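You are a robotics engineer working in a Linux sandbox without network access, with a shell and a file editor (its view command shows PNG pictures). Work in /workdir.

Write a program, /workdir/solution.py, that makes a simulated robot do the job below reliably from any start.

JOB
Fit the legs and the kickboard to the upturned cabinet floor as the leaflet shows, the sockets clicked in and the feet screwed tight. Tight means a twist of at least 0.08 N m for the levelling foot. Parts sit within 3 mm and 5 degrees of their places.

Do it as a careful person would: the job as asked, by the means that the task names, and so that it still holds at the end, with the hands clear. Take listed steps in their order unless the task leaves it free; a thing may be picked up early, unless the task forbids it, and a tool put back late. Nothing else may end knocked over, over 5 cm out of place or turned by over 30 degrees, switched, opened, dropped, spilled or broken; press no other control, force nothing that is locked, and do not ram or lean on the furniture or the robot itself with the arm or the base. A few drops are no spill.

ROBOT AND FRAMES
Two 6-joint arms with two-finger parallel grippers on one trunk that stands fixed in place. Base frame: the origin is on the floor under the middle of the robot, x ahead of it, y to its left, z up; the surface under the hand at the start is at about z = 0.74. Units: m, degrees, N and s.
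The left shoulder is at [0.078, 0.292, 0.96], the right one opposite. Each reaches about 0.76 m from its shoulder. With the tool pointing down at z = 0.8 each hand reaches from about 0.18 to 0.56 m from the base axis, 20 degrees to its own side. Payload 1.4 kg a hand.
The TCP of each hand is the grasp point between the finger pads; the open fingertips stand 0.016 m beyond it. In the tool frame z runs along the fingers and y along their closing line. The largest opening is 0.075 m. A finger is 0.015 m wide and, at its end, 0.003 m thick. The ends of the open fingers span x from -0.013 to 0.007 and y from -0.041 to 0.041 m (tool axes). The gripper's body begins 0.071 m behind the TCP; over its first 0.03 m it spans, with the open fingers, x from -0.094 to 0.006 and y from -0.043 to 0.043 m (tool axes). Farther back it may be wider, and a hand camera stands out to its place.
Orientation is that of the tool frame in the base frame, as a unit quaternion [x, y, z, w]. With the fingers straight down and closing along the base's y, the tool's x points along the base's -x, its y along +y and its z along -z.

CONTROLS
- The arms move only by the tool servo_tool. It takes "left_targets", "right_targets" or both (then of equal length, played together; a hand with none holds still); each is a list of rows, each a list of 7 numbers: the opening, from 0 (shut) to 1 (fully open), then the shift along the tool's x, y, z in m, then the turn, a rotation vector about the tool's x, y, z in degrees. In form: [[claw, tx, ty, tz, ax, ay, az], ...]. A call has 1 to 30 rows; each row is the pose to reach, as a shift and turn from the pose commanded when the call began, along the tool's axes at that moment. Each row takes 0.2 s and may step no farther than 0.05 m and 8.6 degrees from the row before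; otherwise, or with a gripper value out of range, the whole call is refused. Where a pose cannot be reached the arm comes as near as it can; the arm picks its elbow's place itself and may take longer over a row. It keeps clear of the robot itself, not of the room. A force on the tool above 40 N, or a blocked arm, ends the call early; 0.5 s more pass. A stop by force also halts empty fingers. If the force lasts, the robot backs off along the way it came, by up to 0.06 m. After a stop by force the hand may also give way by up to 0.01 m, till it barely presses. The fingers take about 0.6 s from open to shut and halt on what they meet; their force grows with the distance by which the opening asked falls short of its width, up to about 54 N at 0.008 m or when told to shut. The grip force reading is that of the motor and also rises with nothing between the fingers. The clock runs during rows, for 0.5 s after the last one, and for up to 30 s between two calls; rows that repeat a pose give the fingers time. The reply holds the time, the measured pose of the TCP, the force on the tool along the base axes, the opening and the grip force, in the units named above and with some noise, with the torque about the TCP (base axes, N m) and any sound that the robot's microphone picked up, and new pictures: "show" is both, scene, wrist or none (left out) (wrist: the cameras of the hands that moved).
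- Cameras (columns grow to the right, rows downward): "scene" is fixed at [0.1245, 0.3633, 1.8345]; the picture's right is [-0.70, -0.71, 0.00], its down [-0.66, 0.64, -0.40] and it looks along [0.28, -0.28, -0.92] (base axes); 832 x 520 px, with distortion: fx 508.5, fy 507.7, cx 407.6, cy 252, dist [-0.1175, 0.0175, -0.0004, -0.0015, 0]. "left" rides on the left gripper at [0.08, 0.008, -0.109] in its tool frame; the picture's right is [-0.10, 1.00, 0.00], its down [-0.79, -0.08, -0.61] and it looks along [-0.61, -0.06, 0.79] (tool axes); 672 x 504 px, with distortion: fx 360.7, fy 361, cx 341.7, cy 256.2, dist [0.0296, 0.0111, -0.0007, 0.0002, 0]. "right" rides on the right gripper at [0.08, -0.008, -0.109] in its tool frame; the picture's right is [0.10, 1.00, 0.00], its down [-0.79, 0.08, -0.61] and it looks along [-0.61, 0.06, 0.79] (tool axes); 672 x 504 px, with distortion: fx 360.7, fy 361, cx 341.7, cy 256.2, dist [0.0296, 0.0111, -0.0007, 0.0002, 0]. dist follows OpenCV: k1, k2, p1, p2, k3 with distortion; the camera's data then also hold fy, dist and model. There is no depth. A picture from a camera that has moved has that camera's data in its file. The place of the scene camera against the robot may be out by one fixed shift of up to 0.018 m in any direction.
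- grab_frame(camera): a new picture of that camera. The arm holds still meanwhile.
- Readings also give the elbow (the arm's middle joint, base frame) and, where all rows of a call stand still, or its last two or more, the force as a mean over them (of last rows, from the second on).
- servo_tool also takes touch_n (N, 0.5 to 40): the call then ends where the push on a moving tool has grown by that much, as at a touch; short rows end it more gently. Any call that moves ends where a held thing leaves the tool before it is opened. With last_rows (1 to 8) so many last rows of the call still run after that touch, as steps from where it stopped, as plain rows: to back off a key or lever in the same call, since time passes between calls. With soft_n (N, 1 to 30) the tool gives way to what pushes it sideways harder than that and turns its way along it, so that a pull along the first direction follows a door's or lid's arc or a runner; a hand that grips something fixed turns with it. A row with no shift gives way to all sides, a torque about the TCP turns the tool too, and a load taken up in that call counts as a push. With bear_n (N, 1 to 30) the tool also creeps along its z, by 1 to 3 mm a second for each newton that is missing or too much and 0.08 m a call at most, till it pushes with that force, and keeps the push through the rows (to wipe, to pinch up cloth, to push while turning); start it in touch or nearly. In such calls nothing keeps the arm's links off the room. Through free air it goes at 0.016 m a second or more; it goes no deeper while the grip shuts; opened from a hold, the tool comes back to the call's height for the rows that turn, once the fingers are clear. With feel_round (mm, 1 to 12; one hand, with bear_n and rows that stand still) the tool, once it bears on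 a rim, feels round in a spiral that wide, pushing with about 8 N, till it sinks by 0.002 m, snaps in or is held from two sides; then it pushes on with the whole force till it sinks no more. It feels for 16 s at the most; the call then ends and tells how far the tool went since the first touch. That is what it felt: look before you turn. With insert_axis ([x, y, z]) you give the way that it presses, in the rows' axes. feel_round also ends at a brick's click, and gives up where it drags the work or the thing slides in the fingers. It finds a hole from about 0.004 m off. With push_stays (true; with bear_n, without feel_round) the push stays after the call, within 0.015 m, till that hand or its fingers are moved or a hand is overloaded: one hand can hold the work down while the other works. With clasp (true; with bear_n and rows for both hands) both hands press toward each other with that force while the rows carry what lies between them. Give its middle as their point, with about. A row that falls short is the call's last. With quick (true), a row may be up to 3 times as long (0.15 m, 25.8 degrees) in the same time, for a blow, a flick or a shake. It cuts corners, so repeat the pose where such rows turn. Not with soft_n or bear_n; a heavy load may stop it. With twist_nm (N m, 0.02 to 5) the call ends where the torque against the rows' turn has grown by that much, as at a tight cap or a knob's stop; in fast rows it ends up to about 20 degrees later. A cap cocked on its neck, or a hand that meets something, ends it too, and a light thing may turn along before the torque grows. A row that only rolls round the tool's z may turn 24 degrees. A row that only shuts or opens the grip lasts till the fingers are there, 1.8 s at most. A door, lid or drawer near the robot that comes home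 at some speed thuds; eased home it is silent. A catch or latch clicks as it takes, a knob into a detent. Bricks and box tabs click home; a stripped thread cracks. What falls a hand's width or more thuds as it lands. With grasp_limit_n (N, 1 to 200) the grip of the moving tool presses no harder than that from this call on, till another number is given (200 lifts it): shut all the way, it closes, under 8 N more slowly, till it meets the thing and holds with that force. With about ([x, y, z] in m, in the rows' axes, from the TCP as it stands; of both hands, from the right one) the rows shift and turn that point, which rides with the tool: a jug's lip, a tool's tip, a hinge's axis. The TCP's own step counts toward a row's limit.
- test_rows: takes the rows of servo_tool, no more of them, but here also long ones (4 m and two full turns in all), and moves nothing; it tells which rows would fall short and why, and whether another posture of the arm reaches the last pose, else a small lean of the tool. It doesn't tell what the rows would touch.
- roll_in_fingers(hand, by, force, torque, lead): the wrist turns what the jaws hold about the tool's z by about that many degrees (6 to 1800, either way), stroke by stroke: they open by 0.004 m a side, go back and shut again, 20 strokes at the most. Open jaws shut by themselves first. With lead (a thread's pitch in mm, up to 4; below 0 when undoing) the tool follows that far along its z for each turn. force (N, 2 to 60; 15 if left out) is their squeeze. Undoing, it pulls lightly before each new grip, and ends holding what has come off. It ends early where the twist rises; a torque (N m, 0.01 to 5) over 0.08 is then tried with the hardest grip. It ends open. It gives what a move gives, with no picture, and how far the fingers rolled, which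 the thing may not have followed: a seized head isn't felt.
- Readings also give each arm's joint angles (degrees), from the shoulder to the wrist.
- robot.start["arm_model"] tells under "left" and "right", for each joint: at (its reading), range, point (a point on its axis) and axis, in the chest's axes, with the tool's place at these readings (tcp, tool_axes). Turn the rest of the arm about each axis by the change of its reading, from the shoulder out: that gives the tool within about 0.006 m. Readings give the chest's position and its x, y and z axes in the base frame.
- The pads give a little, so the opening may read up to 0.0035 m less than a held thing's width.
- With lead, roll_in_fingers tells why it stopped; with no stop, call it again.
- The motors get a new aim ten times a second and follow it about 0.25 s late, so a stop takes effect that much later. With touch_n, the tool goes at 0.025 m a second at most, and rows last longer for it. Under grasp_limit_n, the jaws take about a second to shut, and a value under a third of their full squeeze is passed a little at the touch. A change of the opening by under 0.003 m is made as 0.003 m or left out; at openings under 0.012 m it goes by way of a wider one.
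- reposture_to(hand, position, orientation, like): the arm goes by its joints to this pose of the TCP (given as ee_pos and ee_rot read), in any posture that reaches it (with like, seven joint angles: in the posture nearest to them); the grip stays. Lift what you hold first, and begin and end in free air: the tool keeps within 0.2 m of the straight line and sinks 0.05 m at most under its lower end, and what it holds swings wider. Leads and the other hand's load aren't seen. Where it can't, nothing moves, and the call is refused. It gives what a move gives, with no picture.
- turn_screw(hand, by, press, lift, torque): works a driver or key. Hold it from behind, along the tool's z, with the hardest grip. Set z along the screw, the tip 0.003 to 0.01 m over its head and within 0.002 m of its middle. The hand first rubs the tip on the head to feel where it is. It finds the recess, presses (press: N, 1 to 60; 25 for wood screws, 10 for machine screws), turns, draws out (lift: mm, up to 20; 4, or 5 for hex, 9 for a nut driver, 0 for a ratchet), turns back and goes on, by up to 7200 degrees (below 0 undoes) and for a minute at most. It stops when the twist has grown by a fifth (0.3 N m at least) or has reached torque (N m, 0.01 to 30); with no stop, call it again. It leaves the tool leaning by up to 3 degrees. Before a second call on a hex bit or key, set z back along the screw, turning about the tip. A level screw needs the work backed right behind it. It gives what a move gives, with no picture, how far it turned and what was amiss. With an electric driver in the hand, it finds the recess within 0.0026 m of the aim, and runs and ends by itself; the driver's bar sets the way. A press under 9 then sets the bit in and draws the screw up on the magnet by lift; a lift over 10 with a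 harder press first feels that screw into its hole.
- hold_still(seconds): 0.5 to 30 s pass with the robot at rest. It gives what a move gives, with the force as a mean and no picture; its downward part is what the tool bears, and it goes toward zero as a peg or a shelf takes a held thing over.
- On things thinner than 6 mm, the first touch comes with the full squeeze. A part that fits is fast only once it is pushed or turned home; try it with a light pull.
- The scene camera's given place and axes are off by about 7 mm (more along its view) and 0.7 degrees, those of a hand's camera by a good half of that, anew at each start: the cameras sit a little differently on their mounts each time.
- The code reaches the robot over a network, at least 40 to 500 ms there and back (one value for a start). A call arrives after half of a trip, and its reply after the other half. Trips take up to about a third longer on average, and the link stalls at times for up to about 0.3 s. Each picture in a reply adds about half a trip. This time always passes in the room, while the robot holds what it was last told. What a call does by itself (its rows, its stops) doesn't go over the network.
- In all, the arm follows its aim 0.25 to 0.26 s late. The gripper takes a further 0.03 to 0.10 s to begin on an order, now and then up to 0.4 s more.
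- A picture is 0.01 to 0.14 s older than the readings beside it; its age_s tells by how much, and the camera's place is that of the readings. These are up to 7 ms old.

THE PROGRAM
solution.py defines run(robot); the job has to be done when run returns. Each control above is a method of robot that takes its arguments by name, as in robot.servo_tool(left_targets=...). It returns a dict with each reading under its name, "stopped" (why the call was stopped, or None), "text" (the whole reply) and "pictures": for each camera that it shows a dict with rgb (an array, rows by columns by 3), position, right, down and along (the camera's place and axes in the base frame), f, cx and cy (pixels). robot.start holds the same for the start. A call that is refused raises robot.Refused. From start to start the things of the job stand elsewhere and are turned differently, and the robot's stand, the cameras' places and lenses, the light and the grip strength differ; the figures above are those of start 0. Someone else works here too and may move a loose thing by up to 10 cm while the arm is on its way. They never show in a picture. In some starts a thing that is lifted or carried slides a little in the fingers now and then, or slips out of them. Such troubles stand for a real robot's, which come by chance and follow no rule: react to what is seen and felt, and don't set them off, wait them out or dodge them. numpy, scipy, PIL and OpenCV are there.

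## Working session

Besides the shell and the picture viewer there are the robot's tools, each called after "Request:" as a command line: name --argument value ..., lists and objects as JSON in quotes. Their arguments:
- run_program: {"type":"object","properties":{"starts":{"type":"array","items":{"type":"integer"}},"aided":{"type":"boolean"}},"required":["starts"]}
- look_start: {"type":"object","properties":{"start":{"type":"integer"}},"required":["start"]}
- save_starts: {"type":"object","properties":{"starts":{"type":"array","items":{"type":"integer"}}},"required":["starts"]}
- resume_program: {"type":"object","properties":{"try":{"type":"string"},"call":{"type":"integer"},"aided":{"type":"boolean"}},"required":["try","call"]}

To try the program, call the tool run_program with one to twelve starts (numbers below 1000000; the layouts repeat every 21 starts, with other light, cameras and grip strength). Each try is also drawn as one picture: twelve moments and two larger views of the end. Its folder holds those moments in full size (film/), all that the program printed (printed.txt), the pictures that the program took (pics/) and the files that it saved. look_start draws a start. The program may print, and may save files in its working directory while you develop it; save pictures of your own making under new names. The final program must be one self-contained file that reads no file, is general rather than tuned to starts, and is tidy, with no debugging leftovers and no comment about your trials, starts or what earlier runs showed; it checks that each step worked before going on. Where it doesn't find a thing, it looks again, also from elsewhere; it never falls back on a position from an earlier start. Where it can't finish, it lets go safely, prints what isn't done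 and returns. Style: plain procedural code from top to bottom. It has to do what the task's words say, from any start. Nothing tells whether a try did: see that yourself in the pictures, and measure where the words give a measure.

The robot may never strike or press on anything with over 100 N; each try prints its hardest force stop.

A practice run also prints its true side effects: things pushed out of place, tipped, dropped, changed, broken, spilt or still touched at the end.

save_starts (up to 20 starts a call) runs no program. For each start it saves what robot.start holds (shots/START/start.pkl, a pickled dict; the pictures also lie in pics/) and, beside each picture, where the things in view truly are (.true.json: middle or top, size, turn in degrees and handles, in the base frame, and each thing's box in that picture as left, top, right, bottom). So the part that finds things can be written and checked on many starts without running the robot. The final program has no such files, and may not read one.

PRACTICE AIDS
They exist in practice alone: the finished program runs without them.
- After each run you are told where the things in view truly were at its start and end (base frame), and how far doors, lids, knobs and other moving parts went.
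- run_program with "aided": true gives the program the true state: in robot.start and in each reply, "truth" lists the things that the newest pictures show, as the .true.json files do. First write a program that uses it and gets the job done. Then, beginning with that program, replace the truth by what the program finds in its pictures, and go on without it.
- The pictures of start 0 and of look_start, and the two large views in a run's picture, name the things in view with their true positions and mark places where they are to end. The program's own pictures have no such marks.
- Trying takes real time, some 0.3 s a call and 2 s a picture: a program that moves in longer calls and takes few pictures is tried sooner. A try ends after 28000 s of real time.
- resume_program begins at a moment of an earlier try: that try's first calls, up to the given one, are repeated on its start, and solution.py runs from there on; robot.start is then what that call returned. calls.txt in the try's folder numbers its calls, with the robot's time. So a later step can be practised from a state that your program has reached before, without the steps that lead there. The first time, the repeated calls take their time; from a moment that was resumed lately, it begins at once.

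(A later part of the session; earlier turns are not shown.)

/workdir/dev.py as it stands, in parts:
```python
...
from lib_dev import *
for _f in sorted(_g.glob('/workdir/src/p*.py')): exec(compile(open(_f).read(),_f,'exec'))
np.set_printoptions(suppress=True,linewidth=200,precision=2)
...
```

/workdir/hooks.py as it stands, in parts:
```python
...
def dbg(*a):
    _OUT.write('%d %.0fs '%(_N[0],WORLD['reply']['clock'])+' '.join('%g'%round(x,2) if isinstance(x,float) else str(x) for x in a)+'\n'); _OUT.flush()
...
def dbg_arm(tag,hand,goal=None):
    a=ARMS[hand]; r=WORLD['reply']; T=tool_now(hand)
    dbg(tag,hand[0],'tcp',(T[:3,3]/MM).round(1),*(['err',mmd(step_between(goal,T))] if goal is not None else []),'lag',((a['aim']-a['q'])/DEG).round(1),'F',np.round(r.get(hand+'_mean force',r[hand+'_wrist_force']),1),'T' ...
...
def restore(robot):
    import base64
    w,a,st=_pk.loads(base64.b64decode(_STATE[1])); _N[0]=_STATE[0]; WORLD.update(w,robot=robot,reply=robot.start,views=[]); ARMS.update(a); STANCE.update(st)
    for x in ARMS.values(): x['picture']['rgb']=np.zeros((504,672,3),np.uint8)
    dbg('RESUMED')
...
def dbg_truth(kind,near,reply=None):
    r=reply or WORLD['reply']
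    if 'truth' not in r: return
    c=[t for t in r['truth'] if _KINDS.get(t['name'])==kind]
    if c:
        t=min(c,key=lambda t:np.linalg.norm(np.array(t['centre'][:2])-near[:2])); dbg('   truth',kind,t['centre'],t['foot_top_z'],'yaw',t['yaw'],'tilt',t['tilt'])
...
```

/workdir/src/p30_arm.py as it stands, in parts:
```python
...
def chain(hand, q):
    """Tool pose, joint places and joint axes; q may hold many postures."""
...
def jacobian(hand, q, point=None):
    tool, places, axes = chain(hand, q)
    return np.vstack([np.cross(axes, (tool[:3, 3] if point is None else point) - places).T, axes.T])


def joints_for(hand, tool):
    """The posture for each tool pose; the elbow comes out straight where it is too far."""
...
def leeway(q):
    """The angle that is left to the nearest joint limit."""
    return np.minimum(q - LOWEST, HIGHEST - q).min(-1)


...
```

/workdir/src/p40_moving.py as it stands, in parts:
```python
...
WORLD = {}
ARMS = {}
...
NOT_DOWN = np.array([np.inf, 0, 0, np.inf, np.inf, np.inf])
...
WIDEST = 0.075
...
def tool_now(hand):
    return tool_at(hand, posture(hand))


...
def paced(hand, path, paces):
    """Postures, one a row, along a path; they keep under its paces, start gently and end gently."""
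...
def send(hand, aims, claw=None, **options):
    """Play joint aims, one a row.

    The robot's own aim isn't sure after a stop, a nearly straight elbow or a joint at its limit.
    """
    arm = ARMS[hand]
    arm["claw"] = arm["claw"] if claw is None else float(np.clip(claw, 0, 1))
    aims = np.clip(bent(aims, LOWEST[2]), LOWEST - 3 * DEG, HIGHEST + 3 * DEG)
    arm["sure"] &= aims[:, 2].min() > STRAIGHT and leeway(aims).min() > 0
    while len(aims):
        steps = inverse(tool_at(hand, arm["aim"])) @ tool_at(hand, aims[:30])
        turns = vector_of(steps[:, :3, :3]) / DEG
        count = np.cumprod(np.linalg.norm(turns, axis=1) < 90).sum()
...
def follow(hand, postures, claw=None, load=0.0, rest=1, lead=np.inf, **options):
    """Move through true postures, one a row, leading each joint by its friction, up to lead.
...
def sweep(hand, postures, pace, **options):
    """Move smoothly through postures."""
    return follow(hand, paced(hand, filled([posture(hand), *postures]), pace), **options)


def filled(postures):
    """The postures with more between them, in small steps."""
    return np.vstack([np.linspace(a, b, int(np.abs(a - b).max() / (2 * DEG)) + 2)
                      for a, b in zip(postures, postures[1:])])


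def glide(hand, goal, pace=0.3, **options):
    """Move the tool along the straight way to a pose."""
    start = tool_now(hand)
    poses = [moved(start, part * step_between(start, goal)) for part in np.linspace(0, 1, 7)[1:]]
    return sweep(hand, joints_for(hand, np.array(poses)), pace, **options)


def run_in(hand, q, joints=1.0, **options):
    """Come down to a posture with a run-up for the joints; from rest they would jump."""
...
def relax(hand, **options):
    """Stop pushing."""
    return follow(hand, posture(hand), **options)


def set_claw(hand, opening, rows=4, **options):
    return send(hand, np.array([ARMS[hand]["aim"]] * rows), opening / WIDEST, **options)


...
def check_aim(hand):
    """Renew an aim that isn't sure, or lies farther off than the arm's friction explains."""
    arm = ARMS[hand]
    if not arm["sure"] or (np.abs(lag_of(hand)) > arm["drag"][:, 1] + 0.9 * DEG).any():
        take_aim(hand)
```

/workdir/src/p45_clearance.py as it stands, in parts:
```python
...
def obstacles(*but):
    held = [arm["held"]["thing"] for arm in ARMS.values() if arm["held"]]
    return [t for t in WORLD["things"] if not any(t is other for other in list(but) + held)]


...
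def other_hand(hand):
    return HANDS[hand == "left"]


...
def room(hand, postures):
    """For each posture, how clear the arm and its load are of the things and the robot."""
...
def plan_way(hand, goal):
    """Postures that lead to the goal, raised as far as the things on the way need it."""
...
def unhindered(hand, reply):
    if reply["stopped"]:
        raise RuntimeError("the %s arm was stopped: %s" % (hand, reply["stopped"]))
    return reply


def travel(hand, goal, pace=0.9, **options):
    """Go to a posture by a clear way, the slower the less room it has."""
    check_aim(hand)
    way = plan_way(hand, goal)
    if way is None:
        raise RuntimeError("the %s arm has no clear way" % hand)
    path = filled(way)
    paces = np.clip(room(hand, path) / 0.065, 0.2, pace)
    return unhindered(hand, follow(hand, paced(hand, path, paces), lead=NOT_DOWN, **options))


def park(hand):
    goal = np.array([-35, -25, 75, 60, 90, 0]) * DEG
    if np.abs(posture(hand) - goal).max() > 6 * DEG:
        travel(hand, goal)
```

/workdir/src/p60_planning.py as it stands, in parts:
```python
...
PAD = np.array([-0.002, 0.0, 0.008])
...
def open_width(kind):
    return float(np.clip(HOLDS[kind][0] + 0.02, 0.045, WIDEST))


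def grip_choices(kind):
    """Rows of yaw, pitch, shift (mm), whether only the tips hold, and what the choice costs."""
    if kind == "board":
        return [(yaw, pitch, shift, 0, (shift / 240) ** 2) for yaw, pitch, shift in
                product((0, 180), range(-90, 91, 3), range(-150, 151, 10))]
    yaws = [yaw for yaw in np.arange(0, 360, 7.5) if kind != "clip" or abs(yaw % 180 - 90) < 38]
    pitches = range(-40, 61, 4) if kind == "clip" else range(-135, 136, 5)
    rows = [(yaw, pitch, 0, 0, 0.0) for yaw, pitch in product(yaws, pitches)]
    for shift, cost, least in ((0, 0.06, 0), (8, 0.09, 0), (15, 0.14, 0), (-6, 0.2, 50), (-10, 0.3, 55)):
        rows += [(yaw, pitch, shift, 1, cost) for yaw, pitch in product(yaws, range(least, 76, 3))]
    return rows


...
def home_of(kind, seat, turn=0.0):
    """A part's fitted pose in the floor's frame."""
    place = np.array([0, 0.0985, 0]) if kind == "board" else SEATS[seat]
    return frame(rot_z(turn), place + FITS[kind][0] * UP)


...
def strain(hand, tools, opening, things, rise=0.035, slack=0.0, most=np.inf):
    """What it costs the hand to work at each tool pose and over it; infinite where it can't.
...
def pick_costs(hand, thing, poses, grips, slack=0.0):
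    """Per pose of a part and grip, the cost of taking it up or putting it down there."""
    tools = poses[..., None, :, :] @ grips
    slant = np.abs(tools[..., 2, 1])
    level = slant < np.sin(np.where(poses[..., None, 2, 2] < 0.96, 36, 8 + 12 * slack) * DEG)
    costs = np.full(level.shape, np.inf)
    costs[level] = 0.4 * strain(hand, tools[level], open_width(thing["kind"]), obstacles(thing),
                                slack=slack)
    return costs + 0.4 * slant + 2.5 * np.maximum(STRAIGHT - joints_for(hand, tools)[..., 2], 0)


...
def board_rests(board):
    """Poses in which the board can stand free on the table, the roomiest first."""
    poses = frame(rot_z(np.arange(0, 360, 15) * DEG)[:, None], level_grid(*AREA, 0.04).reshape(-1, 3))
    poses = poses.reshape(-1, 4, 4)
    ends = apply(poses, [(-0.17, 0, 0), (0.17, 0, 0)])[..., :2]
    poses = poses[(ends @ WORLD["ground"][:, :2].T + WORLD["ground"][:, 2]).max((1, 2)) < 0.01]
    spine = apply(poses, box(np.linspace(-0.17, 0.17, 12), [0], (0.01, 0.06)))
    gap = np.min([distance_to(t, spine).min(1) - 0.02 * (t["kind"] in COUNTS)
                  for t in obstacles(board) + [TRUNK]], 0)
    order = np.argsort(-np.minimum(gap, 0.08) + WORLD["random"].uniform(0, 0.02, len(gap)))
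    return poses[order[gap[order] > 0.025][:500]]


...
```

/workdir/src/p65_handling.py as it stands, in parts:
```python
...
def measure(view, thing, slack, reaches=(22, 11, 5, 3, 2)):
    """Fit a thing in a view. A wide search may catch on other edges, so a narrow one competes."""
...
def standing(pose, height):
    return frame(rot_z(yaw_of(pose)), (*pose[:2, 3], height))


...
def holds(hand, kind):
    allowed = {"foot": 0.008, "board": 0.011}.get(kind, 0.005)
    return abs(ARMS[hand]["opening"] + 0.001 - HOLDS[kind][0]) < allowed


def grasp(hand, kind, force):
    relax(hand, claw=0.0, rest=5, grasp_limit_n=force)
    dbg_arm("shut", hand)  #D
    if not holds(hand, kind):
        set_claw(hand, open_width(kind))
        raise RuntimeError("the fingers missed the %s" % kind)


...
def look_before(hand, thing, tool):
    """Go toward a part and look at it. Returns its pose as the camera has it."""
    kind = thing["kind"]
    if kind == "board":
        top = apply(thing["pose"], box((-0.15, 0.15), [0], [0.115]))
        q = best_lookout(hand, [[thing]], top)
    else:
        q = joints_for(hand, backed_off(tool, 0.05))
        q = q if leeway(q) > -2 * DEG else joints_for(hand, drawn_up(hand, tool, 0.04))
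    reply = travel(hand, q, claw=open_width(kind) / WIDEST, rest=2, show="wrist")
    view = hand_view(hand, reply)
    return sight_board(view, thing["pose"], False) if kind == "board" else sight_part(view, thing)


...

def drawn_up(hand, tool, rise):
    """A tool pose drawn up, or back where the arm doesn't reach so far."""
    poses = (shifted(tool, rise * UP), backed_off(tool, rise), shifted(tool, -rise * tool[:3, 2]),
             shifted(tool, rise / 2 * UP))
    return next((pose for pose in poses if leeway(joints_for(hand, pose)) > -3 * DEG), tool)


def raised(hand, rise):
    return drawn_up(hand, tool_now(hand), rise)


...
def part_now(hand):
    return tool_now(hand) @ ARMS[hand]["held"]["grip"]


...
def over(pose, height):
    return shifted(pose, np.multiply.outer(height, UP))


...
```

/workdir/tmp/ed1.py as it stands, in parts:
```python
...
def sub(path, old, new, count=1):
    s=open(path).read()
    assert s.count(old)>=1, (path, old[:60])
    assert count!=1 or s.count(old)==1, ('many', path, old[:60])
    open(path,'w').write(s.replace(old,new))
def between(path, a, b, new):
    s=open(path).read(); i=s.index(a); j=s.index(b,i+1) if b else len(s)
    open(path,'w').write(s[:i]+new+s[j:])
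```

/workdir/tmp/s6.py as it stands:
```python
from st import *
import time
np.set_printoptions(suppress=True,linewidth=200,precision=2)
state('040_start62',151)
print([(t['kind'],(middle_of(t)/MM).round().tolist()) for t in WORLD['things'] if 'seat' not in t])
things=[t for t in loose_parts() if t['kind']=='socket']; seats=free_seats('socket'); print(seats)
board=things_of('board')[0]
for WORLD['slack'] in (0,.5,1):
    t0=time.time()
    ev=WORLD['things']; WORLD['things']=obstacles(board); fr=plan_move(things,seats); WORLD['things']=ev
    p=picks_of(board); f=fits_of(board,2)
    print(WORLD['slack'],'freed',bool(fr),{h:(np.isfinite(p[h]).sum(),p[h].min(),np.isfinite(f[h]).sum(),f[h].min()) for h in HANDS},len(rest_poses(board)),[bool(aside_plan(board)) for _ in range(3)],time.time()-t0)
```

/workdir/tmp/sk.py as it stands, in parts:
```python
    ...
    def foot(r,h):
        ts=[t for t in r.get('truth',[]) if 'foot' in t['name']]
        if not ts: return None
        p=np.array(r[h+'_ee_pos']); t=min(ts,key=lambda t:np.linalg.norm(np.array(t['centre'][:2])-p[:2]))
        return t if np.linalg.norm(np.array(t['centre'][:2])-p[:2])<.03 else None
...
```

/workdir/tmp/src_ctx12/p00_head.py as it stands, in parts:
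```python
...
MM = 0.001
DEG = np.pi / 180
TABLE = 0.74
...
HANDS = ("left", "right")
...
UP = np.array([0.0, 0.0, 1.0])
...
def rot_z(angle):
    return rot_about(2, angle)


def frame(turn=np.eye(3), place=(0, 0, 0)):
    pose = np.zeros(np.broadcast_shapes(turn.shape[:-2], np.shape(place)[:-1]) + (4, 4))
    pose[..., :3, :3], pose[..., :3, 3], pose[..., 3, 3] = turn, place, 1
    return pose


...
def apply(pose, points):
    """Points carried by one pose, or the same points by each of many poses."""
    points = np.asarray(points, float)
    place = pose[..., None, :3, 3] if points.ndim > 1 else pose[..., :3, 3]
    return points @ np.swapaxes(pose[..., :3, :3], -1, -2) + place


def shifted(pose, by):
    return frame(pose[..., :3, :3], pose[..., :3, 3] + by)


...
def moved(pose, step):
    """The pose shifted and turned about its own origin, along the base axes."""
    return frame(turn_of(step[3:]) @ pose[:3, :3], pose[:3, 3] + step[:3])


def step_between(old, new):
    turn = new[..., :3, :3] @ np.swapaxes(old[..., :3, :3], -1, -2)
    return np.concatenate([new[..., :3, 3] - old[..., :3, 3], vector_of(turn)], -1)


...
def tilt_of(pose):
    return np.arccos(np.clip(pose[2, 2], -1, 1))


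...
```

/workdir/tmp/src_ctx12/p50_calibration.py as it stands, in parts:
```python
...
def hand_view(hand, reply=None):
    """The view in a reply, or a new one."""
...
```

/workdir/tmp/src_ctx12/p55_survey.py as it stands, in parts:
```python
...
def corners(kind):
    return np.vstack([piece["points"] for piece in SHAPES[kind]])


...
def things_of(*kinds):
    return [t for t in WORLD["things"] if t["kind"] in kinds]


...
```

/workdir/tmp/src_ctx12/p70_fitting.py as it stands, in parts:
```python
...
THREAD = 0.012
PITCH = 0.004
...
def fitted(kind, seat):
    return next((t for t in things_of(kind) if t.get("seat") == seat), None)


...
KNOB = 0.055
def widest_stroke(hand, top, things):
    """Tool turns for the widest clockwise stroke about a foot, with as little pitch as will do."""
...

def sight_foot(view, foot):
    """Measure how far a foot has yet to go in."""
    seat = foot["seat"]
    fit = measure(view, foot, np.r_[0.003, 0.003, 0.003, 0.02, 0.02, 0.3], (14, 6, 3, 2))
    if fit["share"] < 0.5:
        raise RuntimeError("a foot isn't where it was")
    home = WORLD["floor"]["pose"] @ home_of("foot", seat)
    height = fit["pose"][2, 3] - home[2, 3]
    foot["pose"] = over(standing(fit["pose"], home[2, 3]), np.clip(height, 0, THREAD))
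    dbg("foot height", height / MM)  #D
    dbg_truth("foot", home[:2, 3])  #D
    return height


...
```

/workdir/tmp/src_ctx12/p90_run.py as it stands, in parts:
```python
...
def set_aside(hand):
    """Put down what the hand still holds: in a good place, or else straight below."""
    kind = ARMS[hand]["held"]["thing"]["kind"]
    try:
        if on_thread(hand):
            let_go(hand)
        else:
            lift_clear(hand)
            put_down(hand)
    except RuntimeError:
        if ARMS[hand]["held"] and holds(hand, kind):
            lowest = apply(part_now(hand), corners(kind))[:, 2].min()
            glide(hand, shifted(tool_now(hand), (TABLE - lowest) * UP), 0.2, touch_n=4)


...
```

```bash
cd /workdir/tmp; export OMP_NUM_THREADS=1 OPENBLAS_NUM_THREADS=1; rm -rf src_ctx13; cp -r ../src src_ctx13
cat > e.py <<'E'
from ed1 import *
P='/workdir/src/'
sub(P+'p60_planning.py','''    ends = apply(poses, [(-0.17, 0, 0), (0.17, 0, 0)])[..., :2]
    poses = poses[(ends @ WORLD["ground"][:, :2].T + WORLD["ground"][:, 2]).max((1, 2)) < 0.01]''','''    borne = apply(poses, [(-0.1, 0, 0), (0.1, 0, 0)])[..., :2]
    poses = poses[(borne @ WORLD["ground"][:, :2].T + WORLD["ground"][:, 2]).max((1, 2)) < 0.01]''')
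sub(P+'p60_planning.py','''def grip_choices(kind):''','''def reach_width(kind):
    """The opening for taking a part up; the board isn't seen on the last of the way."""
    return 0.066 if kind == "board" else open_width(kind)


def grip_choices(kind):''')
sub(P+'p60_planning.py','''strain(hand, tools[level], open_width(thing["kind"]), obstacles(thing),''','''strain(hand, tools[level], reach_width(thing["kind"]), obstacles(thing),''')
sub(P+'p65_handling.py','''claw=open_width(kind) / WIDEST, rest=2, show="wrist")
    view = hand_view(hand, reply)
    return sight_board''','''claw=reach_width(kind) / WIDEST, rest=2, show="wrist")
    view = hand_view(hand, reply)
    return sight_board''')
sub(P+'p65_handling.py','''        set_claw(hand, open_width(kind))
        raise RuntimeError("the fingers missed''','''        set_claw(hand, reach_width(kind))
        raise RuntimeError("the fingers missed''')
between(P+'p65_handling.py','def drawn_up(','def raised(','''def drawn_up(hand, tool, rise):
    """A tool pose drawn straight up, and tipped as far as the arm's reach needs it."""
    across = chain(hand, joints_for(hand, tool))[2][1]
    poses = np.array([moved(tool, np.r_[rise * UP, -tip * DEG * across]) for tip in range(0, 19, 2)])
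    q = joints_for(hand, poses)
    return poses[np.min([leeway(q) + 3 * DEG, q[:, 2] - 30 * DEG, np.zeros(len(q))], 0).argmax()]


''')
E
cat ed1.py; python3 e.py; cat ../src/p00_head.py | sed -n 1,110p
```

```text
import re
def sub(path, old, new, count=1):
    s=open(path).read()
    assert s.count(old)>=1, (path, old[:60])
    assert count!=1 or s.count(old)==1, ('many', path, old[:60])
    open(path,'w').write(s.replace(old,new))
def between(path, a, b, new):
    s=open(path).read(); i=s.index(a); j=s.index(b,i+1) if b else len(s)
    open(path,'w').write(s[:i]+new+s[j:])
"""Fit sockets, legs, clips, feet and kickboard to the upturned cabinet floor.

The hand cameras measure everything against edge models of the parts. The floor's holes and
edges also calibrate the arms, whose readings are some millimetres and degrees off.
"""
from itertools import combinations, permutations, product

import cv2
import numpy as np
from scipy import ndimage
from scipy.optimize import least_squares, linear_sum_assignment
from scipy.spatial import ConvexHull
from scipy.spatial.distance import cdist
from scipy.spatial.transform import Rotation

MM = 0.001
DEG = np.pi / 180
TABLE = 0.74
AREA = np.array([(0.15, -0.62), (0.95, 0.72)])
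HANDS = ("left", "right")
SIDE = {"left": 1.0, "right": -1.0}
UP = np.array([0.0, 0.0, 1.0])


# ---------------------------------------------------------------- frames

def rot_about(axis, angle):
    """Turns about a base axis, one for each angle."""
    turn = np.zeros(np.shape(angle) + (3, 3))
    a, b = (axis + 1) % 3, (axis + 2) % 3
    turn[..., axis, axis] = 1
    turn[..., a, a] = turn[..., b, b] = np.cos(angle)
    turn[..., b, a] = np.sin(angle)
    turn[..., a, b] = -turn[..., b, a]
    return turn


def rot_x(angle):
    return rot_about(0, angle)


def rot_y(angle):
    return rot_about(1, angle)


def rot_z(angle):
    return rot_about(2, angle)


def frame(turn=np.eye(3), place=(0, 0, 0)):
    pose = np.zeros(np.broadcast_shapes(turn.shape[:-2], np.shape(place)[:-1]) + (4, 4))
    pose[..., :3, :3], pose[..., :3, 3], pose[..., 3, 3] = turn, place, 1
    return pose


def inverse(pose):
    back = np.swapaxes(pose[..., :3, :3], -1, -2)
    return frame(back, -(back @ pose[..., :3, 3:])[..., 0])


def apply(pose, points):
    """Points carried by one pose, or the same points by each of many poses."""
    points = np.asarray(points, float)
    place = pose[..., None, :3, 3] if points.ndim > 1 else pose[..., :3, 3]
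    return points @ np.swapaxes(pose[..., :3, :3], -1, -2) + place


def shifted(pose, by):
    return frame(pose[..., :3, :3], pose[..., :3, 3] + by)


def turn_of(vector):
    return cv2.Rodrigues(np.asarray(vector, float))[0]


def vector_of(turn):
    return Rotation.from_matrix(turn).as_rotvec()


def moved(pose, step):
    """The pose shifted and turned about its own origin, along the base axes."""
    return frame(turn_of(step[3:]) @ pose[:3, :3], pose[:3, 3] + step[:3])


def step_between(old, new):
    turn = new[..., :3, :3] @ np.swapaxes(old[..., :3, :3], -1, -2)
    return np.concatenate([new[..., :3, 3] - old[..., :3, 3], vector_of(turn)], -1)


def yaw_of(pose):
    return np.arctan2(pose[1, 0] - pose[0, 1], pose[0, 0] + pose[1, 1])


def tilt_of(pose):
    return np.arccos(np.clip(pose[2, 2], -1, 1))


def wrap(angle, period=2 * np.pi):
    return (angle + period / 2) % period - period / 2


def unit(vector):
    return vector / (np.linalg.norm(vector, axis=-1, keepdims=True) + 1e-12)


def spread(millimetres, degrees):
    """Standard deviations of a pose step."""
    return np.r_[np.ones(3) * millimetres * MM, np.ones(3) * degrees * DEG]
```

```bash
cd /workdir/tmp; export OMP_NUM_THREADS=1 OPENBLAS_NUM_THREADS=1; cat > e.py <<'E'
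from ed1 import *
P='/workdir/src/'
between(P+'p65_handling.py','def drawn_up(','def raised(','''def drawn_up(hand, tool, rise):
    """A tool pose drawn straight up, and tipped as far as the arm's reach needs it."""
    across, tips = chain(hand, joints_for(hand, tool))[2][1], np.arange(0, 19, 2) * DEG
    poses = np.array([moved(tool, np.r_[rise * UP, -tip * across]) for tip in tips])
    q = joints_for(hand, poses)
    spare = np.minimum(leeway(q) + 3 * DEG, q[:, 2] - 30 * DEG)
    return poses[(np.minimum(spare, 0) - 0.2 * tips).argmax()]


''')
between(P+'p45_clearance.py','def travel(','def park(','''def travel(hand, goal, pace=0.9, **options):
    """Go to a posture by a clear way, the slower the less room it has."""
    check_aim(hand)
    way = plan_way(hand, goal)
    if way is None:
        raise RuntimeError("the %s arm has no clear way" % hand)
    path = filled(way)
    paces = np.clip(room(hand, path) / 0.065, 0.2, pace)
    ARMS[hand]["sure"] &= np.ptp(path, axis=0).max() < 25 * DEG
    return unhindered(hand, follow(hand, paced(hand, path, paces), lead=NOT_DOWN, **options))


''')
sub(P+'p40_moving.py','''    The robot's own aim isn't sure after a stop, a nearly straight elbow or a joint at its limit.
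''','''    The robot's own aim isn't sure after a stop, a nearly straight elbow or a joint at its limit,
    nor after a long way.
''')
between(P+'p70_fitting.py','def sight_foot(',None,'''def knob_of(foot):
    return apply(foot["pose"], KNOB * UP)


def sight_foot(view, foot):
    """Measure a foot in its leg. Returns how far it has yet to go in, and how it leans."""
    fit = measure(view, foot, np.r_[0.003, 0.003, 0.003, 0.02, 0.02, 0.3], (14, 6, 3, 2))
    if fit["share"] < 0.5:
        raise RuntimeError("a foot isn't where it was")
    home = WORLD["floor"]["pose"] @ home_of("foot", foot["seat"])
    height = fit["pose"][2, 3] - home[2, 3]
    foot["pose"] = over(standing(fit["pose"], home[2, 3]), np.clip(height, 0, THREAD))
    dbg("foot height", height / MM)  #D
    dbg_truth("foot", home[:2, 3])  #D
    return height, tilt_of(fit["pose"])


def turn_in(hand, foot, turns, height):
    """Make a stroke with the held foot, bit by bit near the thread's end. Tells if it got stiff."""
    tool, knob = tool_now(hand), knob_of(foot)
    knob -= tool[:3, 1] * (tool[:3, 1] @ (knob - tool[:3, 3]))
    sink = np.minimum(PITCH * np.arange(len(turns)) / 60, max(height, 0))
    tools = over(frame(turns @ turns[0].T, knob) @ shifted(tool, -knob), -sink)[1:]
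    for bit in np.array_split(tools, 1 if height > 0.0065 else len(tools) // 3):
        reply = follow(hand, joints_for(hand, bit), twist_nm=0.15)
        dbg_arm("turned", hand, bit[-1])  #D
        if not holds(hand, "foot"):
            raise RuntimeError("the fingers have slipped off a foot")
        if reply["stopped"] or reply[hand + "_wrist_torque"][2] > 0.26:
            return True
    return False


def resists(hand, knob):
    """Twist the held foot a little further with the hardest grip. Tells whether it stays behind."""
    check_aim(hand)
    set_claw(hand, 0.0, 6, grasp_limit_n=200)
    goal = frame(rot_z(-4 * DEG), knob) @ shifted(tool_now(hand), -knob)
    follow(hand, joints_for(hand, goal), rest=3)
    short = step_between(goal, tool_now(hand))[5]
    dbg_arm("twist", hand, goal)  #D
    relax(hand)
    return short > 1.5 * DEG


def press_on(hand, foot, turn):
    """Press on a foot with the shut fingers, so that its socket clicks in again."""
    tool = frame(turn, knob_of(foot) + 0.009 * UP) @ frame(place=(0.002, 0, -0.016))
    unhindered(hand, glide(hand, over(tool, 0.02)))
    set_claw(hand, 0.0)
    run_in(hand, joints_for(hand, over(tool, 0.003)))
    q = joints_for(hand, over(tool, -0.002))
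    for force in (3, 12, 22, 30, 0):
        follow(hand, q, load=-force * jacobian(hand, q)[2], rest=2)
        dbg_arm("pressed", hand, tool)  #D
    unhindered(hand, glide(hand, over(tool, 0.02)))


def screw_tight(foot):
    """Turn a foot in by its knob, stroke by stroke, until it is down and tight, and upright."""
    things = obstacles(foot, fitted("leg", foot["seat"]))
    _, hand, turns = max((widest_stroke(hand, knob_of(foot) - THREAD * UP, things) for hand in HANDS),
                         key=lambda stroke: stroke[0])
    if len(turns) < 5:
        raise RuntimeError("no hand has room to turn a foot")
    dbg("STROKE", hand, len(turns), np.arccos(-turns[0][2, 2]) / DEG)  #D
    park(other_hand(hand))
    reached = middle = len(turns) // 2
    above = drawn_up(hand, frame(turns[middle], knob_of(foot)) @ frame(place=-PAD), 0.03)
    reply = travel(hand, joints_for(hand, above), claw=1.0, rest=2, show="wrist")
    sight_foot(hand_view(hand, reply), foot)
    check_aim(hand)
    unhindered(hand, glide(hand, frame(turns[middle], knob_of(foot)) @ frame(place=-PAD)))
    for _ in range(int(1500 / (6 * len(turns) - 12)) + 4):
        tools = frame(turns[reached::-1], knob_of(foot)) @ frame(place=-PAD)
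        reply = unhindered(hand, follow(hand, joints_for(hand, tools), rest=2, show="wrist"))
        height, _ = sight_foot(hand_view(hand, reply), foot)
        grasp(hand, "foot", 15)
        stiff = turn_in(hand, foot, turns, height)
        reached = int((turns * tool_now(hand)[:3, :3]).sum((1, 2)).argmax())
        sunk = min(PITCH * reached / 60, max(height, 0))
        foot["pose"] = over(foot["pose"], -sunk)
        tight = height - sunk < (0.005 if stiff else 0.002) and resists(hand, knob_of(foot))
        set_claw(hand, WIDEST)
        if tight:
            break
    else:
        raise RuntimeError("a foot doesn't get tight")
    reply = unhindered(hand, glide(hand, raised(hand, 0.03), rest=2, show="wrist"))
    if sight_foot(hand_view(hand, reply), foot)[1] > 2.1 * DEG:
        press_on(hand, foot, turns[middle])
    foot.update(tight=True, pose=WORLD["floor"]["pose"] @ home_of("foot", foot["seat"]))

''')
sub(P+'p90_run.py','''            lowest = apply(part_now(hand), corners(kind))[:, 2].min()
            glide(hand, shifted(tool_now(hand), (TABLE - lowest) * UP), 0.2, touch_n=4)
''','''            way = joints_for(hand, over(tool_now(hand), -np.arange(0, 0.4, 0.004)))
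            sweep(hand, way[:np.argmax(room(hand, way) < 0) + 1], 0.2)
''')
sub(P+'p90_run.py','''else straight below."""''','''else on what is straight below."""''')
E
python3 e.py; python3 s6.py | tail -3; cat ../exp9.py | head -30; cat ../build.py
```

```text
0 freed True {'left': (np.int64(319), np.float64(0.1925072513895177), np.int64(410), np.float64(0.030473930326601735)), 'right': (np.int64(223), np.float64(0.21035732513341826), np.int64(278), np.float64(0.02531209119553786))} 88 [True, True, True] 2.9546377658843994
0.5 freed True {'left': (np.int64(405), np.float64(0.1925072513895177), np.int64(422), np.float64(0.030473930326601735)), 'right': (np.int64(281), np.float64(0.21035732513341826), np.int64(284), np.float64(0.02531209119553786))} 88 [True, True, True] 6.20190691947937
1 freed True {'left': (np.int64(416), np.float64(0.1925072513895177), np.int64(431), np.float64(0.030473930326601735)), 'right': (np.int64(293), np.float64(0.21035732513341826), np.int64(284), np.float64(0.02531209119553786))} 88 [True, True, True] 6.317518472671509
def run(robot):
    restore(robot)
    h='left'
    for sl in (55,65,75):
        p=np.array([.66,.42,.74]); b=bearing_of(h,p)
        R=hand_turn(b,sl*DEG); T=frame(R,p+.12*UP)
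        travel(h,joints_for(h,T),claw=.8)
        balls=hand_balls(.06); low=(apply(frame(R),balls[:,:3])[:,2]-balls[:,3]).min()
        dbg('slant',sl,'model lowest under tcp',low/MM)
        run_in(h,joints_for(h,frame(R,p+(-low+.012)*UP)))
        for z in np.arange(.008,-.04,-.004):
            G=frame(R,p+(-low+z)*UP); follow(h,joints_for(h,G),free=False,rest=2); dbg_arm('z %.0f'%(z/MM),h,G)
            if step_between(G,tool_now(h))[2]>.012: break
        if sl==75:
            w='right'; travel(w,best_lookout(w,[[{'kind':'foot','pose':frame(place=p-(.08,.02,0))}]],np.array([p-(.08,.02,-.04)])),show='both')
        glide(h,T)
import sys,glob,re,pickle,base64
# build.py release | build.py dev [extra.py ..] [RUN:CALL]
src=''.join(open(f).read() for f in sorted(glob.glob('/workdir/src/p*.py')))
if sys.argv[1]=='release':
    src=''.join(l for l in src.splitlines(True) if not l.rstrip().endswith('#D')).rstrip()+'\n'
else:
    src+='\n'+open('/workdir/hooks.py').read()
    for a in sys.argv[2:]:
        if a.startswith('W:'):
            _,w,n=a.split(':'); src+='\n_STATE=(%d,%r)\n'%(int(n),base64.b64encode(open(f'/workdir/tmp/world{w}.pkl','rb').read()))
        elif ':' in a:
            run,n=a.split(':'); f=open(f'/workdir/runs/{run}/log.pkl','rb')
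            while True:
                l=pickle.load(f)
                if l[0]=='state' and l[1]==int(n): break
            src+='\n_STATE=(%d,%r)\n'%(l[1],base64.b64encode(l[2]))
        else: src+='\n'+open(a).read()
    src+='\nrun=_logged(run)\n'
compile(src,'solution.py','exec'); open('/workdir/solution.py','w').write(src); print(len(src.splitlines()),'lines')
```

```bash
cd /workdir/tmp; export OMP_NUM_THREADS=1 OPENBLAS_NUM_THREADS=1; cat > e.py <<'E'
from ed1 import *
P='/workdir/src/'
sub(P+'p70_fitting.py','''    check_aim(hand)
    set_claw(hand, 0.0, 6, grasp_limit_n=200)''','''    set_claw(hand, 0.0, 6, grasp_limit_n=200)''')
E
python3 e.py; grep -E "STATE|PLAN|STROKE" ../runs/040_start45/out.txt | tail -12 | cut -c1-150; cat > ../exp10.py <<'E'
def run(robot):
    restore(robot)
    foot=min(things_of('foot'),key=lambda t:np.linalg.norm(t['pose'][:2,3]-(.35,.19)))
    foot['tight']=False
    screw_tight(foot)
    dbg('SOUNDS',WORLD['sounds'])
    dbg_truth('socket',(.35,.19)); dbg_truth('foot',(.35,.19))
E
cat ../hooks.py | sed -n 1,42p
```

```text
545 1431s STROKE left 27 0
598 1596s STATE step
598 1596s PLAN foot [ 650. -285.  772.] tilt 0 right seat 0 slant 35 pad [ 0.  0. 54.] [  0.  59.  63.  25.  83. -10.]
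623 1652s STATE step
623 1652s STROKE left 27 0
687 1842s STATE step
687 1842s PLAN foot [ 470. -365.  772.] tilt 0 right seat 1 slant 10 pad [ 0.  0. 52.] [-9. 41. 91. 39. 89. -4.]
714 1899s STATE step
714 1899s STROKE right 27 0
761 2035s STATE step
761 2035s PLAN board [606.  79. 803.] tilt 0 left seat 0 slant 48 pad [-30.   0. 105.] [  9.  79.  14.  78.  43. -76.]
801 2117s STATE 
import pickle as _pk, time as _time, traceback as _tb, os as _os
np.set_printoptions(suppress=True,linewidth=250,precision=2)
cv2.setNumThreads(1)
_OUT=open('out.txt','w'); _LOG=open('log.pkl','wb'); _N=[0,0]; _os.makedirs('fits',exist_ok=True)
def dbg(*a):
    _OUT.write('%d %.0fs '%(_N[0],WORLD['reply']['clock'])+' '.join('%g'%round(x,2) if isinstance(x,float) else str(x) for x in a)+'\n'); _OUT.flush()
def mmd(step): return np.r_[np.asarray(step[:3])/MM,np.asarray(step[3:])/DEG].round(1)
_KNOWN=('_ee_pos','_ee_rot','_wrist_force','_mean force','_wrist_torque','_opening','_grasp_force','_joint angles','_elbow',' z of')
class _Proxy:
    def __init__(s,r):
        s.r=r; s.start=r.start; s.Refused=r.Refused
        _pk.dump(('start',{a:({c:{x:y for x,y in p.items() if x!='rgb'} for c,p in b.items()} if a=='pictures' else b) for a,b in r.start.items()}),_LOG)
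    def __getattr__(s,name):
        def f(**k):
            r=getattr(s.r,name)(**k); _N[0]+=1
            for c,p in r.get('pictures',{}).items(): p['call']=(_N[0],c)
            slim={a:({c:{x:y for x,y in p.items() if x!='rgb'} for c,p in b.items()} if a=='pictures' else b) for a,b in r.items()}
            _pk.dump(('call',_N[0],name,k,slim),_LOG); _LOG.flush()
            ex={a:b for a,b in r.items() if not a.endswith(_KNOWN) and a not in ('text','clock','truth','pictures','chest position','chest axes','stops so far') and b is not None}
            if ex: dbg('!',name,ex)
            return r
        return f
_make_view=make_view
def make_view(picture,pose,white):
    v=_make_view(picture,pose,white); v['call']=picture.get('call'); return v
def slim_view(v): return {k:x for k,x in v.items() if k!='rgb'}
def _draw(view,things,others,size=300):
    pts,n,c=visible_edges(view,list(things),list(others),2,2.0); U=project(view,pts)
    im=(255*np.clip(colours_of(view)*.85,0,1)**.6).astype(np.uint8)
    m=project(view,apply(things[0]['pose'],np.vstack([p['points'] for p in SHAPES[things[0]['kind']]]))); m=np.clip(m,0,im.shape[1::-1]); lo,hi=m.min(0),m.max(0); c=(lo+hi)/2; half=max(hi-lo)/2+15
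    if half>150: size*=2
    scale=size/2/half; o=c-half
    im=cv2.warpAffine(im,np.array([[scale,0,-o[0]*scale],[0,scale,-o[1]*scale]]),(size,size),flags=cv2.INTER_CUBIC)
    for u in (U-o)*scale: cv2.circle(im,(int(u[0]*16),int(u[1]*16)),10,(255,0,0),-1,cv2.LINE_AA,4)
    return np.ascontiguousarray(im[::-1,::-1]) if view.get('hand') else im
def dbg_fit(tag,views,things,others,fit):
    ch=fit['pose']@inverse(things[0]['pose']); placed=[{'kind':t['kind'],'pose':ch@t['pose']} for t in things]
    sd=np.sqrt(np.diag(np.linalg.inv(fit['info']+np.diag(spread(50,20)**-2.))))
    dbg('fit',tag,things[0]['kind'],'%.2f'%fit['share'],fit['count'],'d',mmd(step_between(things[0]['pose'],fit['pose'])),'sd',mmd(sd),'at',(fit['pose'][:3,3]/MM).round(1),'%.1f'%(yaw_of(fit['pose'])/DEG),'%.1f'%(tilt_of(fit['pose'])/DEG))
    _pk.dump(('fit',_N[0],tag,[slim_view(v) for v in views],[dict(t) for t in things],[dict(t) for t in others],fit),_LOG); _LOG.flush()
    _N[1]+=1; im=_draw(views[-1],placed,others); cv2.putText(im,'%d %s %.2f'%(_N[0],tag,fit['share']),(3,14),0,.45,(255,255,0),1)
    cv2.imwrite('fits/%04d_%03d_%s_%s.jpg'%(_N[0],_N[1],tag,things[0]['kind']),im[...,::-1])
```

```bash
cd /workdir; python3 build.py dev exp10.py 040_start45:687
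```

```text
2928 lines
```

Request:
resume_program --try "040_start45" --call 687 --aided true

```text
start 45: the program ran to its end; ended at 1848 s after 2 calls; force stops 0; side effects: none; picture: runs/041_start45/film.png
truly, at the start (base frame, m): cabinet floor middle [0.43, 0.08, 0.748], turned -90.0 degrees; cabinet leg middle [0.688, 0.169, 0.787], turned 151.0 degrees; cabinet leg middle [0.681, 0.384, 0.787], turned 151.0 degrees; cabinet leg middle [0.358, 0.543, 0.787], turned 21.0 degrees; cabinet leg middle [0.4, 0.426, 0.787], turned -60.0 degrees; plinth clip middle [0.369, -0.245, 0.748], turned 7.0 degrees; plinth clip middle [0.284, -0.206, 0.748], turned -36.0 degrees; green kickboard middle [0.609, 0.08, 0.803], turned -90.0 degrees; leg socket middle [0.5, 0.549, 0.759], turned 121.0 degrees; levelling foot middle [0.484, -0.125, 0.772], turned 51.0 degrees; leg socket middle [0.396, 0.334, 0.759], turned -59.0 degrees; levelling foot middle [0.69, -0.094, 0.772], turned -87.0 degrees; leg socket middle [0.72, 0.25, 0.759], turned 175.0 degrees; levelling foot middle [0.475, -0.365, 0.772], turned -132.0 degrees; leg socket middle [0.328, 0.446, 0.759], turned 8.0 degrees; levelling foot middle [0.656, -0.285, 0.772], turned -75.0 degrees
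truly, at the end (base frame, m): cabinet floor middle [0.43, 0.079, 0.748], turned -90.0 degrees; cabinet leg middle [0.355, 0.192, 0.81], turned 87.0 degrees; cabinet leg middle [0.355, -0.036, 0.808], turned 0.0 degrees; cabinet leg middle [0.482, 0.194, 0.809], turned -92.0 degrees; plinth clip middle [0.492, 0.195, 0.792], turned -88.0 degrees; green kickboard middle [0.609, 0.08, 0.803], turned -90.0 degrees; leg socket middle [0.482, 0.194, 0.765], turned 90.0 degrees; leg socket middle [0.355, -0.036, 0.765], turned -90.0 degrees; levelling foot middle [0.482, 0.194, 0.858], turned 178.0 degrees; leg socket middle [0.482, -0.036, 0.765], turned 90.0 degrees; levelling foot middle [0.475, -0.365, 0.772], turned -132.0 degrees; leg socket middle [0.355, 0.194, 0.767], turned 0.0 degrees; levelling foot middle [0.354, 0.189, 0.86], turned -33.0 degrees
CRASH ht_foot
    raise RuntimeError("a foot isn't where it was")
RuntimeError: a foot isn't where it was
```

```bash
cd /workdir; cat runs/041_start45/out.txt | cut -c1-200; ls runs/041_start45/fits
```

```text
687 1842s RESUMED
687 1842s STROKE left 27 0
688 1842s resync l [ 0.2 -1.2 -1.1  1.4 -0.1 -0.4] [ 0.   0.1 -0.  -0.1  0.1 -0. ]
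689 1848s fit m foot 0.28 30 d [-3.7 -1.6  6.6  0.  -0.8 -6.4] sd [3.5 2.7 1.3 2.8 3.5 1.5] at [347.6 194.3 832.9] -96.4 0.8
Traceback (most recent call last):
  File "solution.py", line 2877, in wrapped
    try: run(_Proxy(robot))
         ~~~^^^^^^^^^^^^^^^
  File "solution.py", line 2922, in run
    screw_tight(foot)
    ~~~~~~~~~~~^^^^^^
  File "solution.py", line 2568, in screw_tight
    sight_foot(hand_view(hand, reply), foot)
    ~~~~~~~~~~^^^^^^^^^^^^^^^^^^^^^^^^^^^^^^
  File "solution.py", line 2507, in sight_foot
    raise RuntimeError("a foot isn't where it was")
RuntimeError: a foot isn't where it was
689 1848s STATE 
cpu 0 s
0689_001_m_foot.jpg
```

View /workdir/runs/041_start45/fits/0689_001_m_foot.jpg

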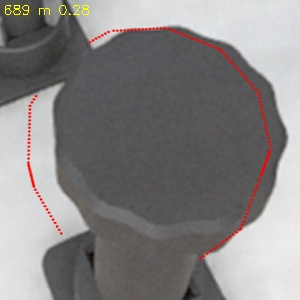

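```bash
cd /workdir; cat src/p10_shapes.py | sed -n 60,137p; sed -n 95,226p src/p20_vision.py
```

```text
            solid(layers((circle(16), 22), (circle(16), 94.6), (circle(15.6), 95)), BLACK),
            solid(prism(circle(11.3), 93.65, 93.7), VOID)]


def foot_shape():
    """A threaded stem, a collar, and a knob with twelve flats."""
    knob = circle(27.1, 12)
    return [solid(layers((circle(7, 24), 0), (circle(10.5, 24), 3.5), (circle(10.5, 24), 31)), BLACK),
            solid(prism(circle(16.8), 30, 49.3), BLACK),
            solid(layers((circle(26.1, 12), 48.3), (knob, 49.3), (knob, 62), (circle(25.1, 12), 64)),
                  BLACK)]


def clip_shape():
    """An open ring with a neck and a T-shaped head along y."""
    angles = (np.linspace(34.7, 325.3, 19) - 90) * DEG
    ways = np.c_[np.cos(angles), np.sin(angles)]
    ring = [solid(prism(np.vstack([ways[i:i + 2] * 16.7, ways[i:i + 2] * 21]), 0, 15.3), GREY)
            for i in range(18)]
    head = (35.1, 38.1)
    return ring + [solid(box((-3.8, 3.8), (17.7, 36.1), (0, 15.3)), GREY),
                   solid(box((-8.3, 8.3), head, [0]) + box((-10.7, 10.7), head, (2.4, 12.7))
                         + box((-8.5, 8.5), head, [15.3]), GREY)]


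def floor_shape():
    """The top face, the rim, and the printed arrow that points to the front."""
    return [solid(box((-170, 170), (-120, 120), (-0.05, 0)), WHITE, sparse=2.0),
            solid(box((-169.9, 169.9), (-119.9, 119.9), (-16, -0.05)), RIM, traced=False),
            solid(prism(np.array([(-11.5, 72), (11.5, 72), (0, 89.5)]), 0, 0.05), HOLE)]


def board_shape():
    """The board, with a pair of lipped rails for each clip."""
    pieces, lip = [solid(box((-170, 170), (-8.1, 8.1), (0, 115)), GREEN, sparse=2.0)], (-16.6, -13.7)
    for x, side in product((-115, 115), (-1, 1)):
        far = x + side * 15.45
        pieces += [solid(box((far - side * 3.6, far), (-13.7, -8.1), (22, 53.9)), BLACK),
                   solid(box((x + side * 5.3, far), lip, (26, 53.9))
                         + box((x + side * 7.7, far), lip, [22]), BLACK)]
    return pieces


def stand_shape():
    return [solid(box((-68, 68), (-29, 29), (0, 6)), WOOD)] + [
        solid(box((a * 45, a * 68), (b * 10, b * 29), (6, 30)), WOOD)
        for a, b in product((-1, 1), (-1, 1))]


def finger_shape(side):
    sections = [[(x, side * y, z) for x in (6.5, far) for y in (0, thick)]
                for z, far, thick in ((16, -4, 2), (0, -18, 5), (-28, -42, 15), (-44, -56, 20),
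                                      (-58, -70, 23), (-72, -94, 23))]
    return [solid(a + b, HAND, traced=False) for a, b in zip(sections, sections[1:])]


PEGS = [(x, y) for x in (-20, 20) for y in (-20, 20)]
SHAPES = {
    "socket": socket_shape(), "leg": leg_shape(), "foot": foot_shape(), "clip": clip_shape(),
    "floor": floor_shape(), "board": board_shape(), "stand": stand_shape(),
    "block": [solid(box((-78, 78), (-78, 78), (0, 41)), WOOD)] + [
        solid(prism(circle(11.5, 16, 2 * x, 2 * y), 41, 41.05), HOLE) for x, y in PEGS],
    "leaflet": [solid(box((-210, 210), (-97, 97), [0]) + box((-210, 210), [0], [265]), WHITE)],
    "trunk": [solid(box((-100, 172), (-440, 440), (745, 843)), HAND, traced=False)],
    "holes": [solid(prism(circle(4.7, 16, x, y), 0, 0.05), HOLE, sparse=0.7) for x, y in PEGS],
    "finger+": finger_shape(1), "finger-": finger_shape(-1),
    "palm": [solid(box((-94, 7), (-60, 60), (-100, -62)), HAND, traced=False)],
    "link": [solid(layers((circle(30, 6), -42), (circle(54, 8), 0), (circle(30, 6), 42)), HAND,
                   traced=False)],
}


def hand_things(tool, opening):
    return [{"kind": "finger+", "pose": tool @ frame(place=(0, opening / 2, 0))},
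            {"kind": "finger-", "pose": tool @ frame(place=(0, -opening / 2, 0))},
            {"kind": "palm", "pose": tool}]


            leave = np.where(slope > 0, reach, np.inf).min(1)
            enter -= 0.004 * (piece["material"] == VOID) * (enter < leave)
            hit = (enter < leave) & (enter > 0) & (enter < depth[near])
            depth[near[hit]], material[near[hit]] = enter[hit], piece["material"]
            owner[near[hit]] = index
    return material, depth, owner


def outline(view, things, spacing):
    """Points on the outlines of the things' pieces (camera frame), and outward normals."""
    points, normals = [np.zeros((0, 3))], [np.zeros((0, 2))]
    for thing in things:
        pose = inverse(view["pose"]) @ thing["pose"]
        eye = inverse(pose)[:3, 3]
        for piece in SHAPES[thing["kind"]]:
            if not piece["traced"]:
                continue
            facing = piece["faces"][:, :3] @ eye + piece["faces"][:, 3] > 0
            rim = facing[piece["between"][:, 0]] != facing[piece["between"][:, 1]]
            ends = apply(pose, piece["edges"][rim])
            ends = ends[ends[:, :, 2].max(1) > 0.03]
            if not len(ends):
                continue
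            length = np.linalg.norm(ends[:, 1] - ends[:, 0], axis=1)
            total = np.r_[0, np.cumsum(length)]
            middle = apply(pose, piece["middle"])
            gap = spacing * np.linalg.norm(middle) / view["f"][0] * piece["sparse"]
            marks = np.arange(gap / 2, total[-1], gap)
            which = np.searchsorted(total, marks) - 1
            way = ends[which, 1] - ends[which, 0]
            spot = ends[which, 0] + way * ((marks - total[which]) / length[which])[:, None]
            plane = np.cross(spot, way)
            plane *= -np.sign(plane @ middle)[:, None]
            ahead = spot[:, 2] > 0.03
            points.append(spot[ahead])
            normals.append(unit(plane[ahead, :2]))
    return np.vstack(points), np.vstack(normals)


def over_table(view, points):
    """Whether the table lies behind each point (camera frame)."""
    eye, rays = view["pose"][:3, 3], unit(points) @ view["pose"][:3, :3].T
    spots = eye[:2] + rays[:, :2] * (TABLE - eye[2]) / np.minimum(rays[:, 2:], -1e-3)
    return ((spots > AREA[0]) & (spots < AREA[1])).all(1)


def visible_edges(view, things, others, reach, spacing=3.0):
    """Outline points that show a colour step: base frame place, normal and channel of each."""
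    points, normals = outline(view, things, spacing)
    xy = points[:, :2] / points[:, 2:]
    keep = (np.abs(xy) < 1.3).all(1) & inside_picture(view, to_pixels(view, xy), reach + 3)
    points, normals, xy = points[keep], normals[keep], xy[keep]
    scene = things + others + view["own"]
    offsets = np.array([-1.0, 1.5, 3.0, -3.0 - reach, 3.0 + reach]) / view["f"][0]
    probes = (xy[None] + offsets[:, None, None] * normals[None]).reshape(-1, 2)
    material, depth, owner = (a.reshape(5, -1) for a in cast(view, scene, probes))
    channel = CHANNELS[material[0], material[1]]
    keep = (owner[0] >= 0) & (owner[0] < len(things)) & channel.any(1)
    keep &= (material[1] == material[2]) & (depth[0] > points[:, 2] - 0.02)
    keep &= (depth[1] > points[:, 2] - 0.004) | (owner[1] == owner[0])
    keep &= ~((material == HAND) & (material[0] != HAND)).any(0)
    keep &= (material[0] != GREEN) | (owner[1] >= 0) | over_table(view, points)
    return apply(view["pose"], points[keep]), normals[keep], channel[keep]


def find_steps(view, points, normals, channel, reach):
    """How far along its normal each edge lies in the picture (pixels), and its strength."""
    ticks = np.arange(-reach - 3, reach + 3.01, 0.5)
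    across = normals[:, ::-1] * (1, -1)
    line = project(view, points)[:, None] + ticks[None, :, None] * normals[:, None]
    picture, profile = colours_of(view), 0
    for side in (-1.0, 0.0, 1.0):
        spots = (line + side * across[:, None]).astype(np.float32)
        profile = profile + cv2.remap(picture, spots[..., 0], spots[..., 1], cv2.INTER_LINEAR,
                                      borderMode=cv2.BORDER_REPLICATE) / 3
    slope = ndimage.gaussian_filter1d((profile * channel[:, None]).sum(2), 1.6, order=1) * 2
    peak = (slope[:, 6:-6] >= slope[:, 5:-7]) & (slope[:, 6:-6] > slope[:, 7:-5])
    score = slope[:, 6:-6] * peak * np.exp(-0.5 * (ticks[6:-6] / reach) ** 2)
    best = score.argmax(1) + 6
    rows = np.arange(len(best))
    before, at, after = slope[rows, best - 1], slope[rows, best], slope[rows, best + 1]
    fine = np.clip((after - before) / np.maximum(2 * (2 * at - before - after), 1e-9), -1, 1)
    return ticks[best] + 0.5 * fine, np.where(score.max(1) > 0, at, 0.0)


def edge_rows(view, points, normals, origin):
    """Pixels along each normal per shift and turn of the points about the origin."""
    local = apply(inverse(view["pose"]), points)
    xy = local[:, :2] / local[:, 2:]
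    pull = np.c_[normals, -(normals * xy).sum(1)] * view["f"][0] / local[:, 2:]
    pull = pull @ view["pose"][:3, :3].T
    return np.c_[pull, np.cross(points - origin, pull)]


def fit_edges(views, things, others, slack, reaches=(10, 5, 3, 2), centre=None, spacing=3.0):
    """Move the things as one until their outlines lie on the pictures' edges.

    slack gives the deviations allowed from centre (left out: the first thing's pose). The result
    holds the first thing's pose, the information on it, the number of edges that should show, and
    the share and count of them that agree.
    """
    pose = things[0]["pose"]
    centre = pose if centre is None else centre
    prior = np.diag(1 / np.asarray(slack) ** 2)
    result = {"pose": pose, "info": np.zeros((6, 6)), "share": 0.0, "count": 0, "edges": 0}
    for reach in reaches:
        change = pose @ inverse(things[0]["pose"])
        placed = [{"kind": t["kind"], "pose": change @ t["pose"]} for t in things]
        terms = []
        for view in views:
            points, normals, channel = visible_edges(view, placed, others, reach, spacing)
            if len(points):
                miss, strength = find_steps(view, points, normals, channel, reach)
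                terms.append(np.c_[edge_rows(view, points, normals, pose[:3, 3]), miss,
                                   np.clip(strength / 0.012 - 0.3, 0, 1)])
        if sum(map(len, terms)) < 8:
            continue
        terms = np.vstack(terms)
        rows, miss, clear = terms[:, :6], terms[:, 6], terms[:, 7]
        back, step = step_between(pose, centre), np.zeros(6)
        for width in np.geomspace(reach, max(0.12 * reach, 0.35), 6):
            weight = clear / (1 + ((miss - rows @ step) / width) ** 2) ** 2
            info = (rows.T * weight) @ rows / max(0.7, 0.15 * reach) ** 2
            pull = rows.T @ (weight * miss) / max(0.7, 0.15 * reach) ** 2
            step = np.linalg.solve(info + prior, pull + prior @ back)
        pose = moved(pose, step)
        agree = (np.abs(miss - rows @ step) < 0.9) & (clear > 0.3)
        result = {"pose": pose, "info": info, "share": agree.mean(), "count": int(agree.sum()),
                  "edges": len(agree)}
    return result
```

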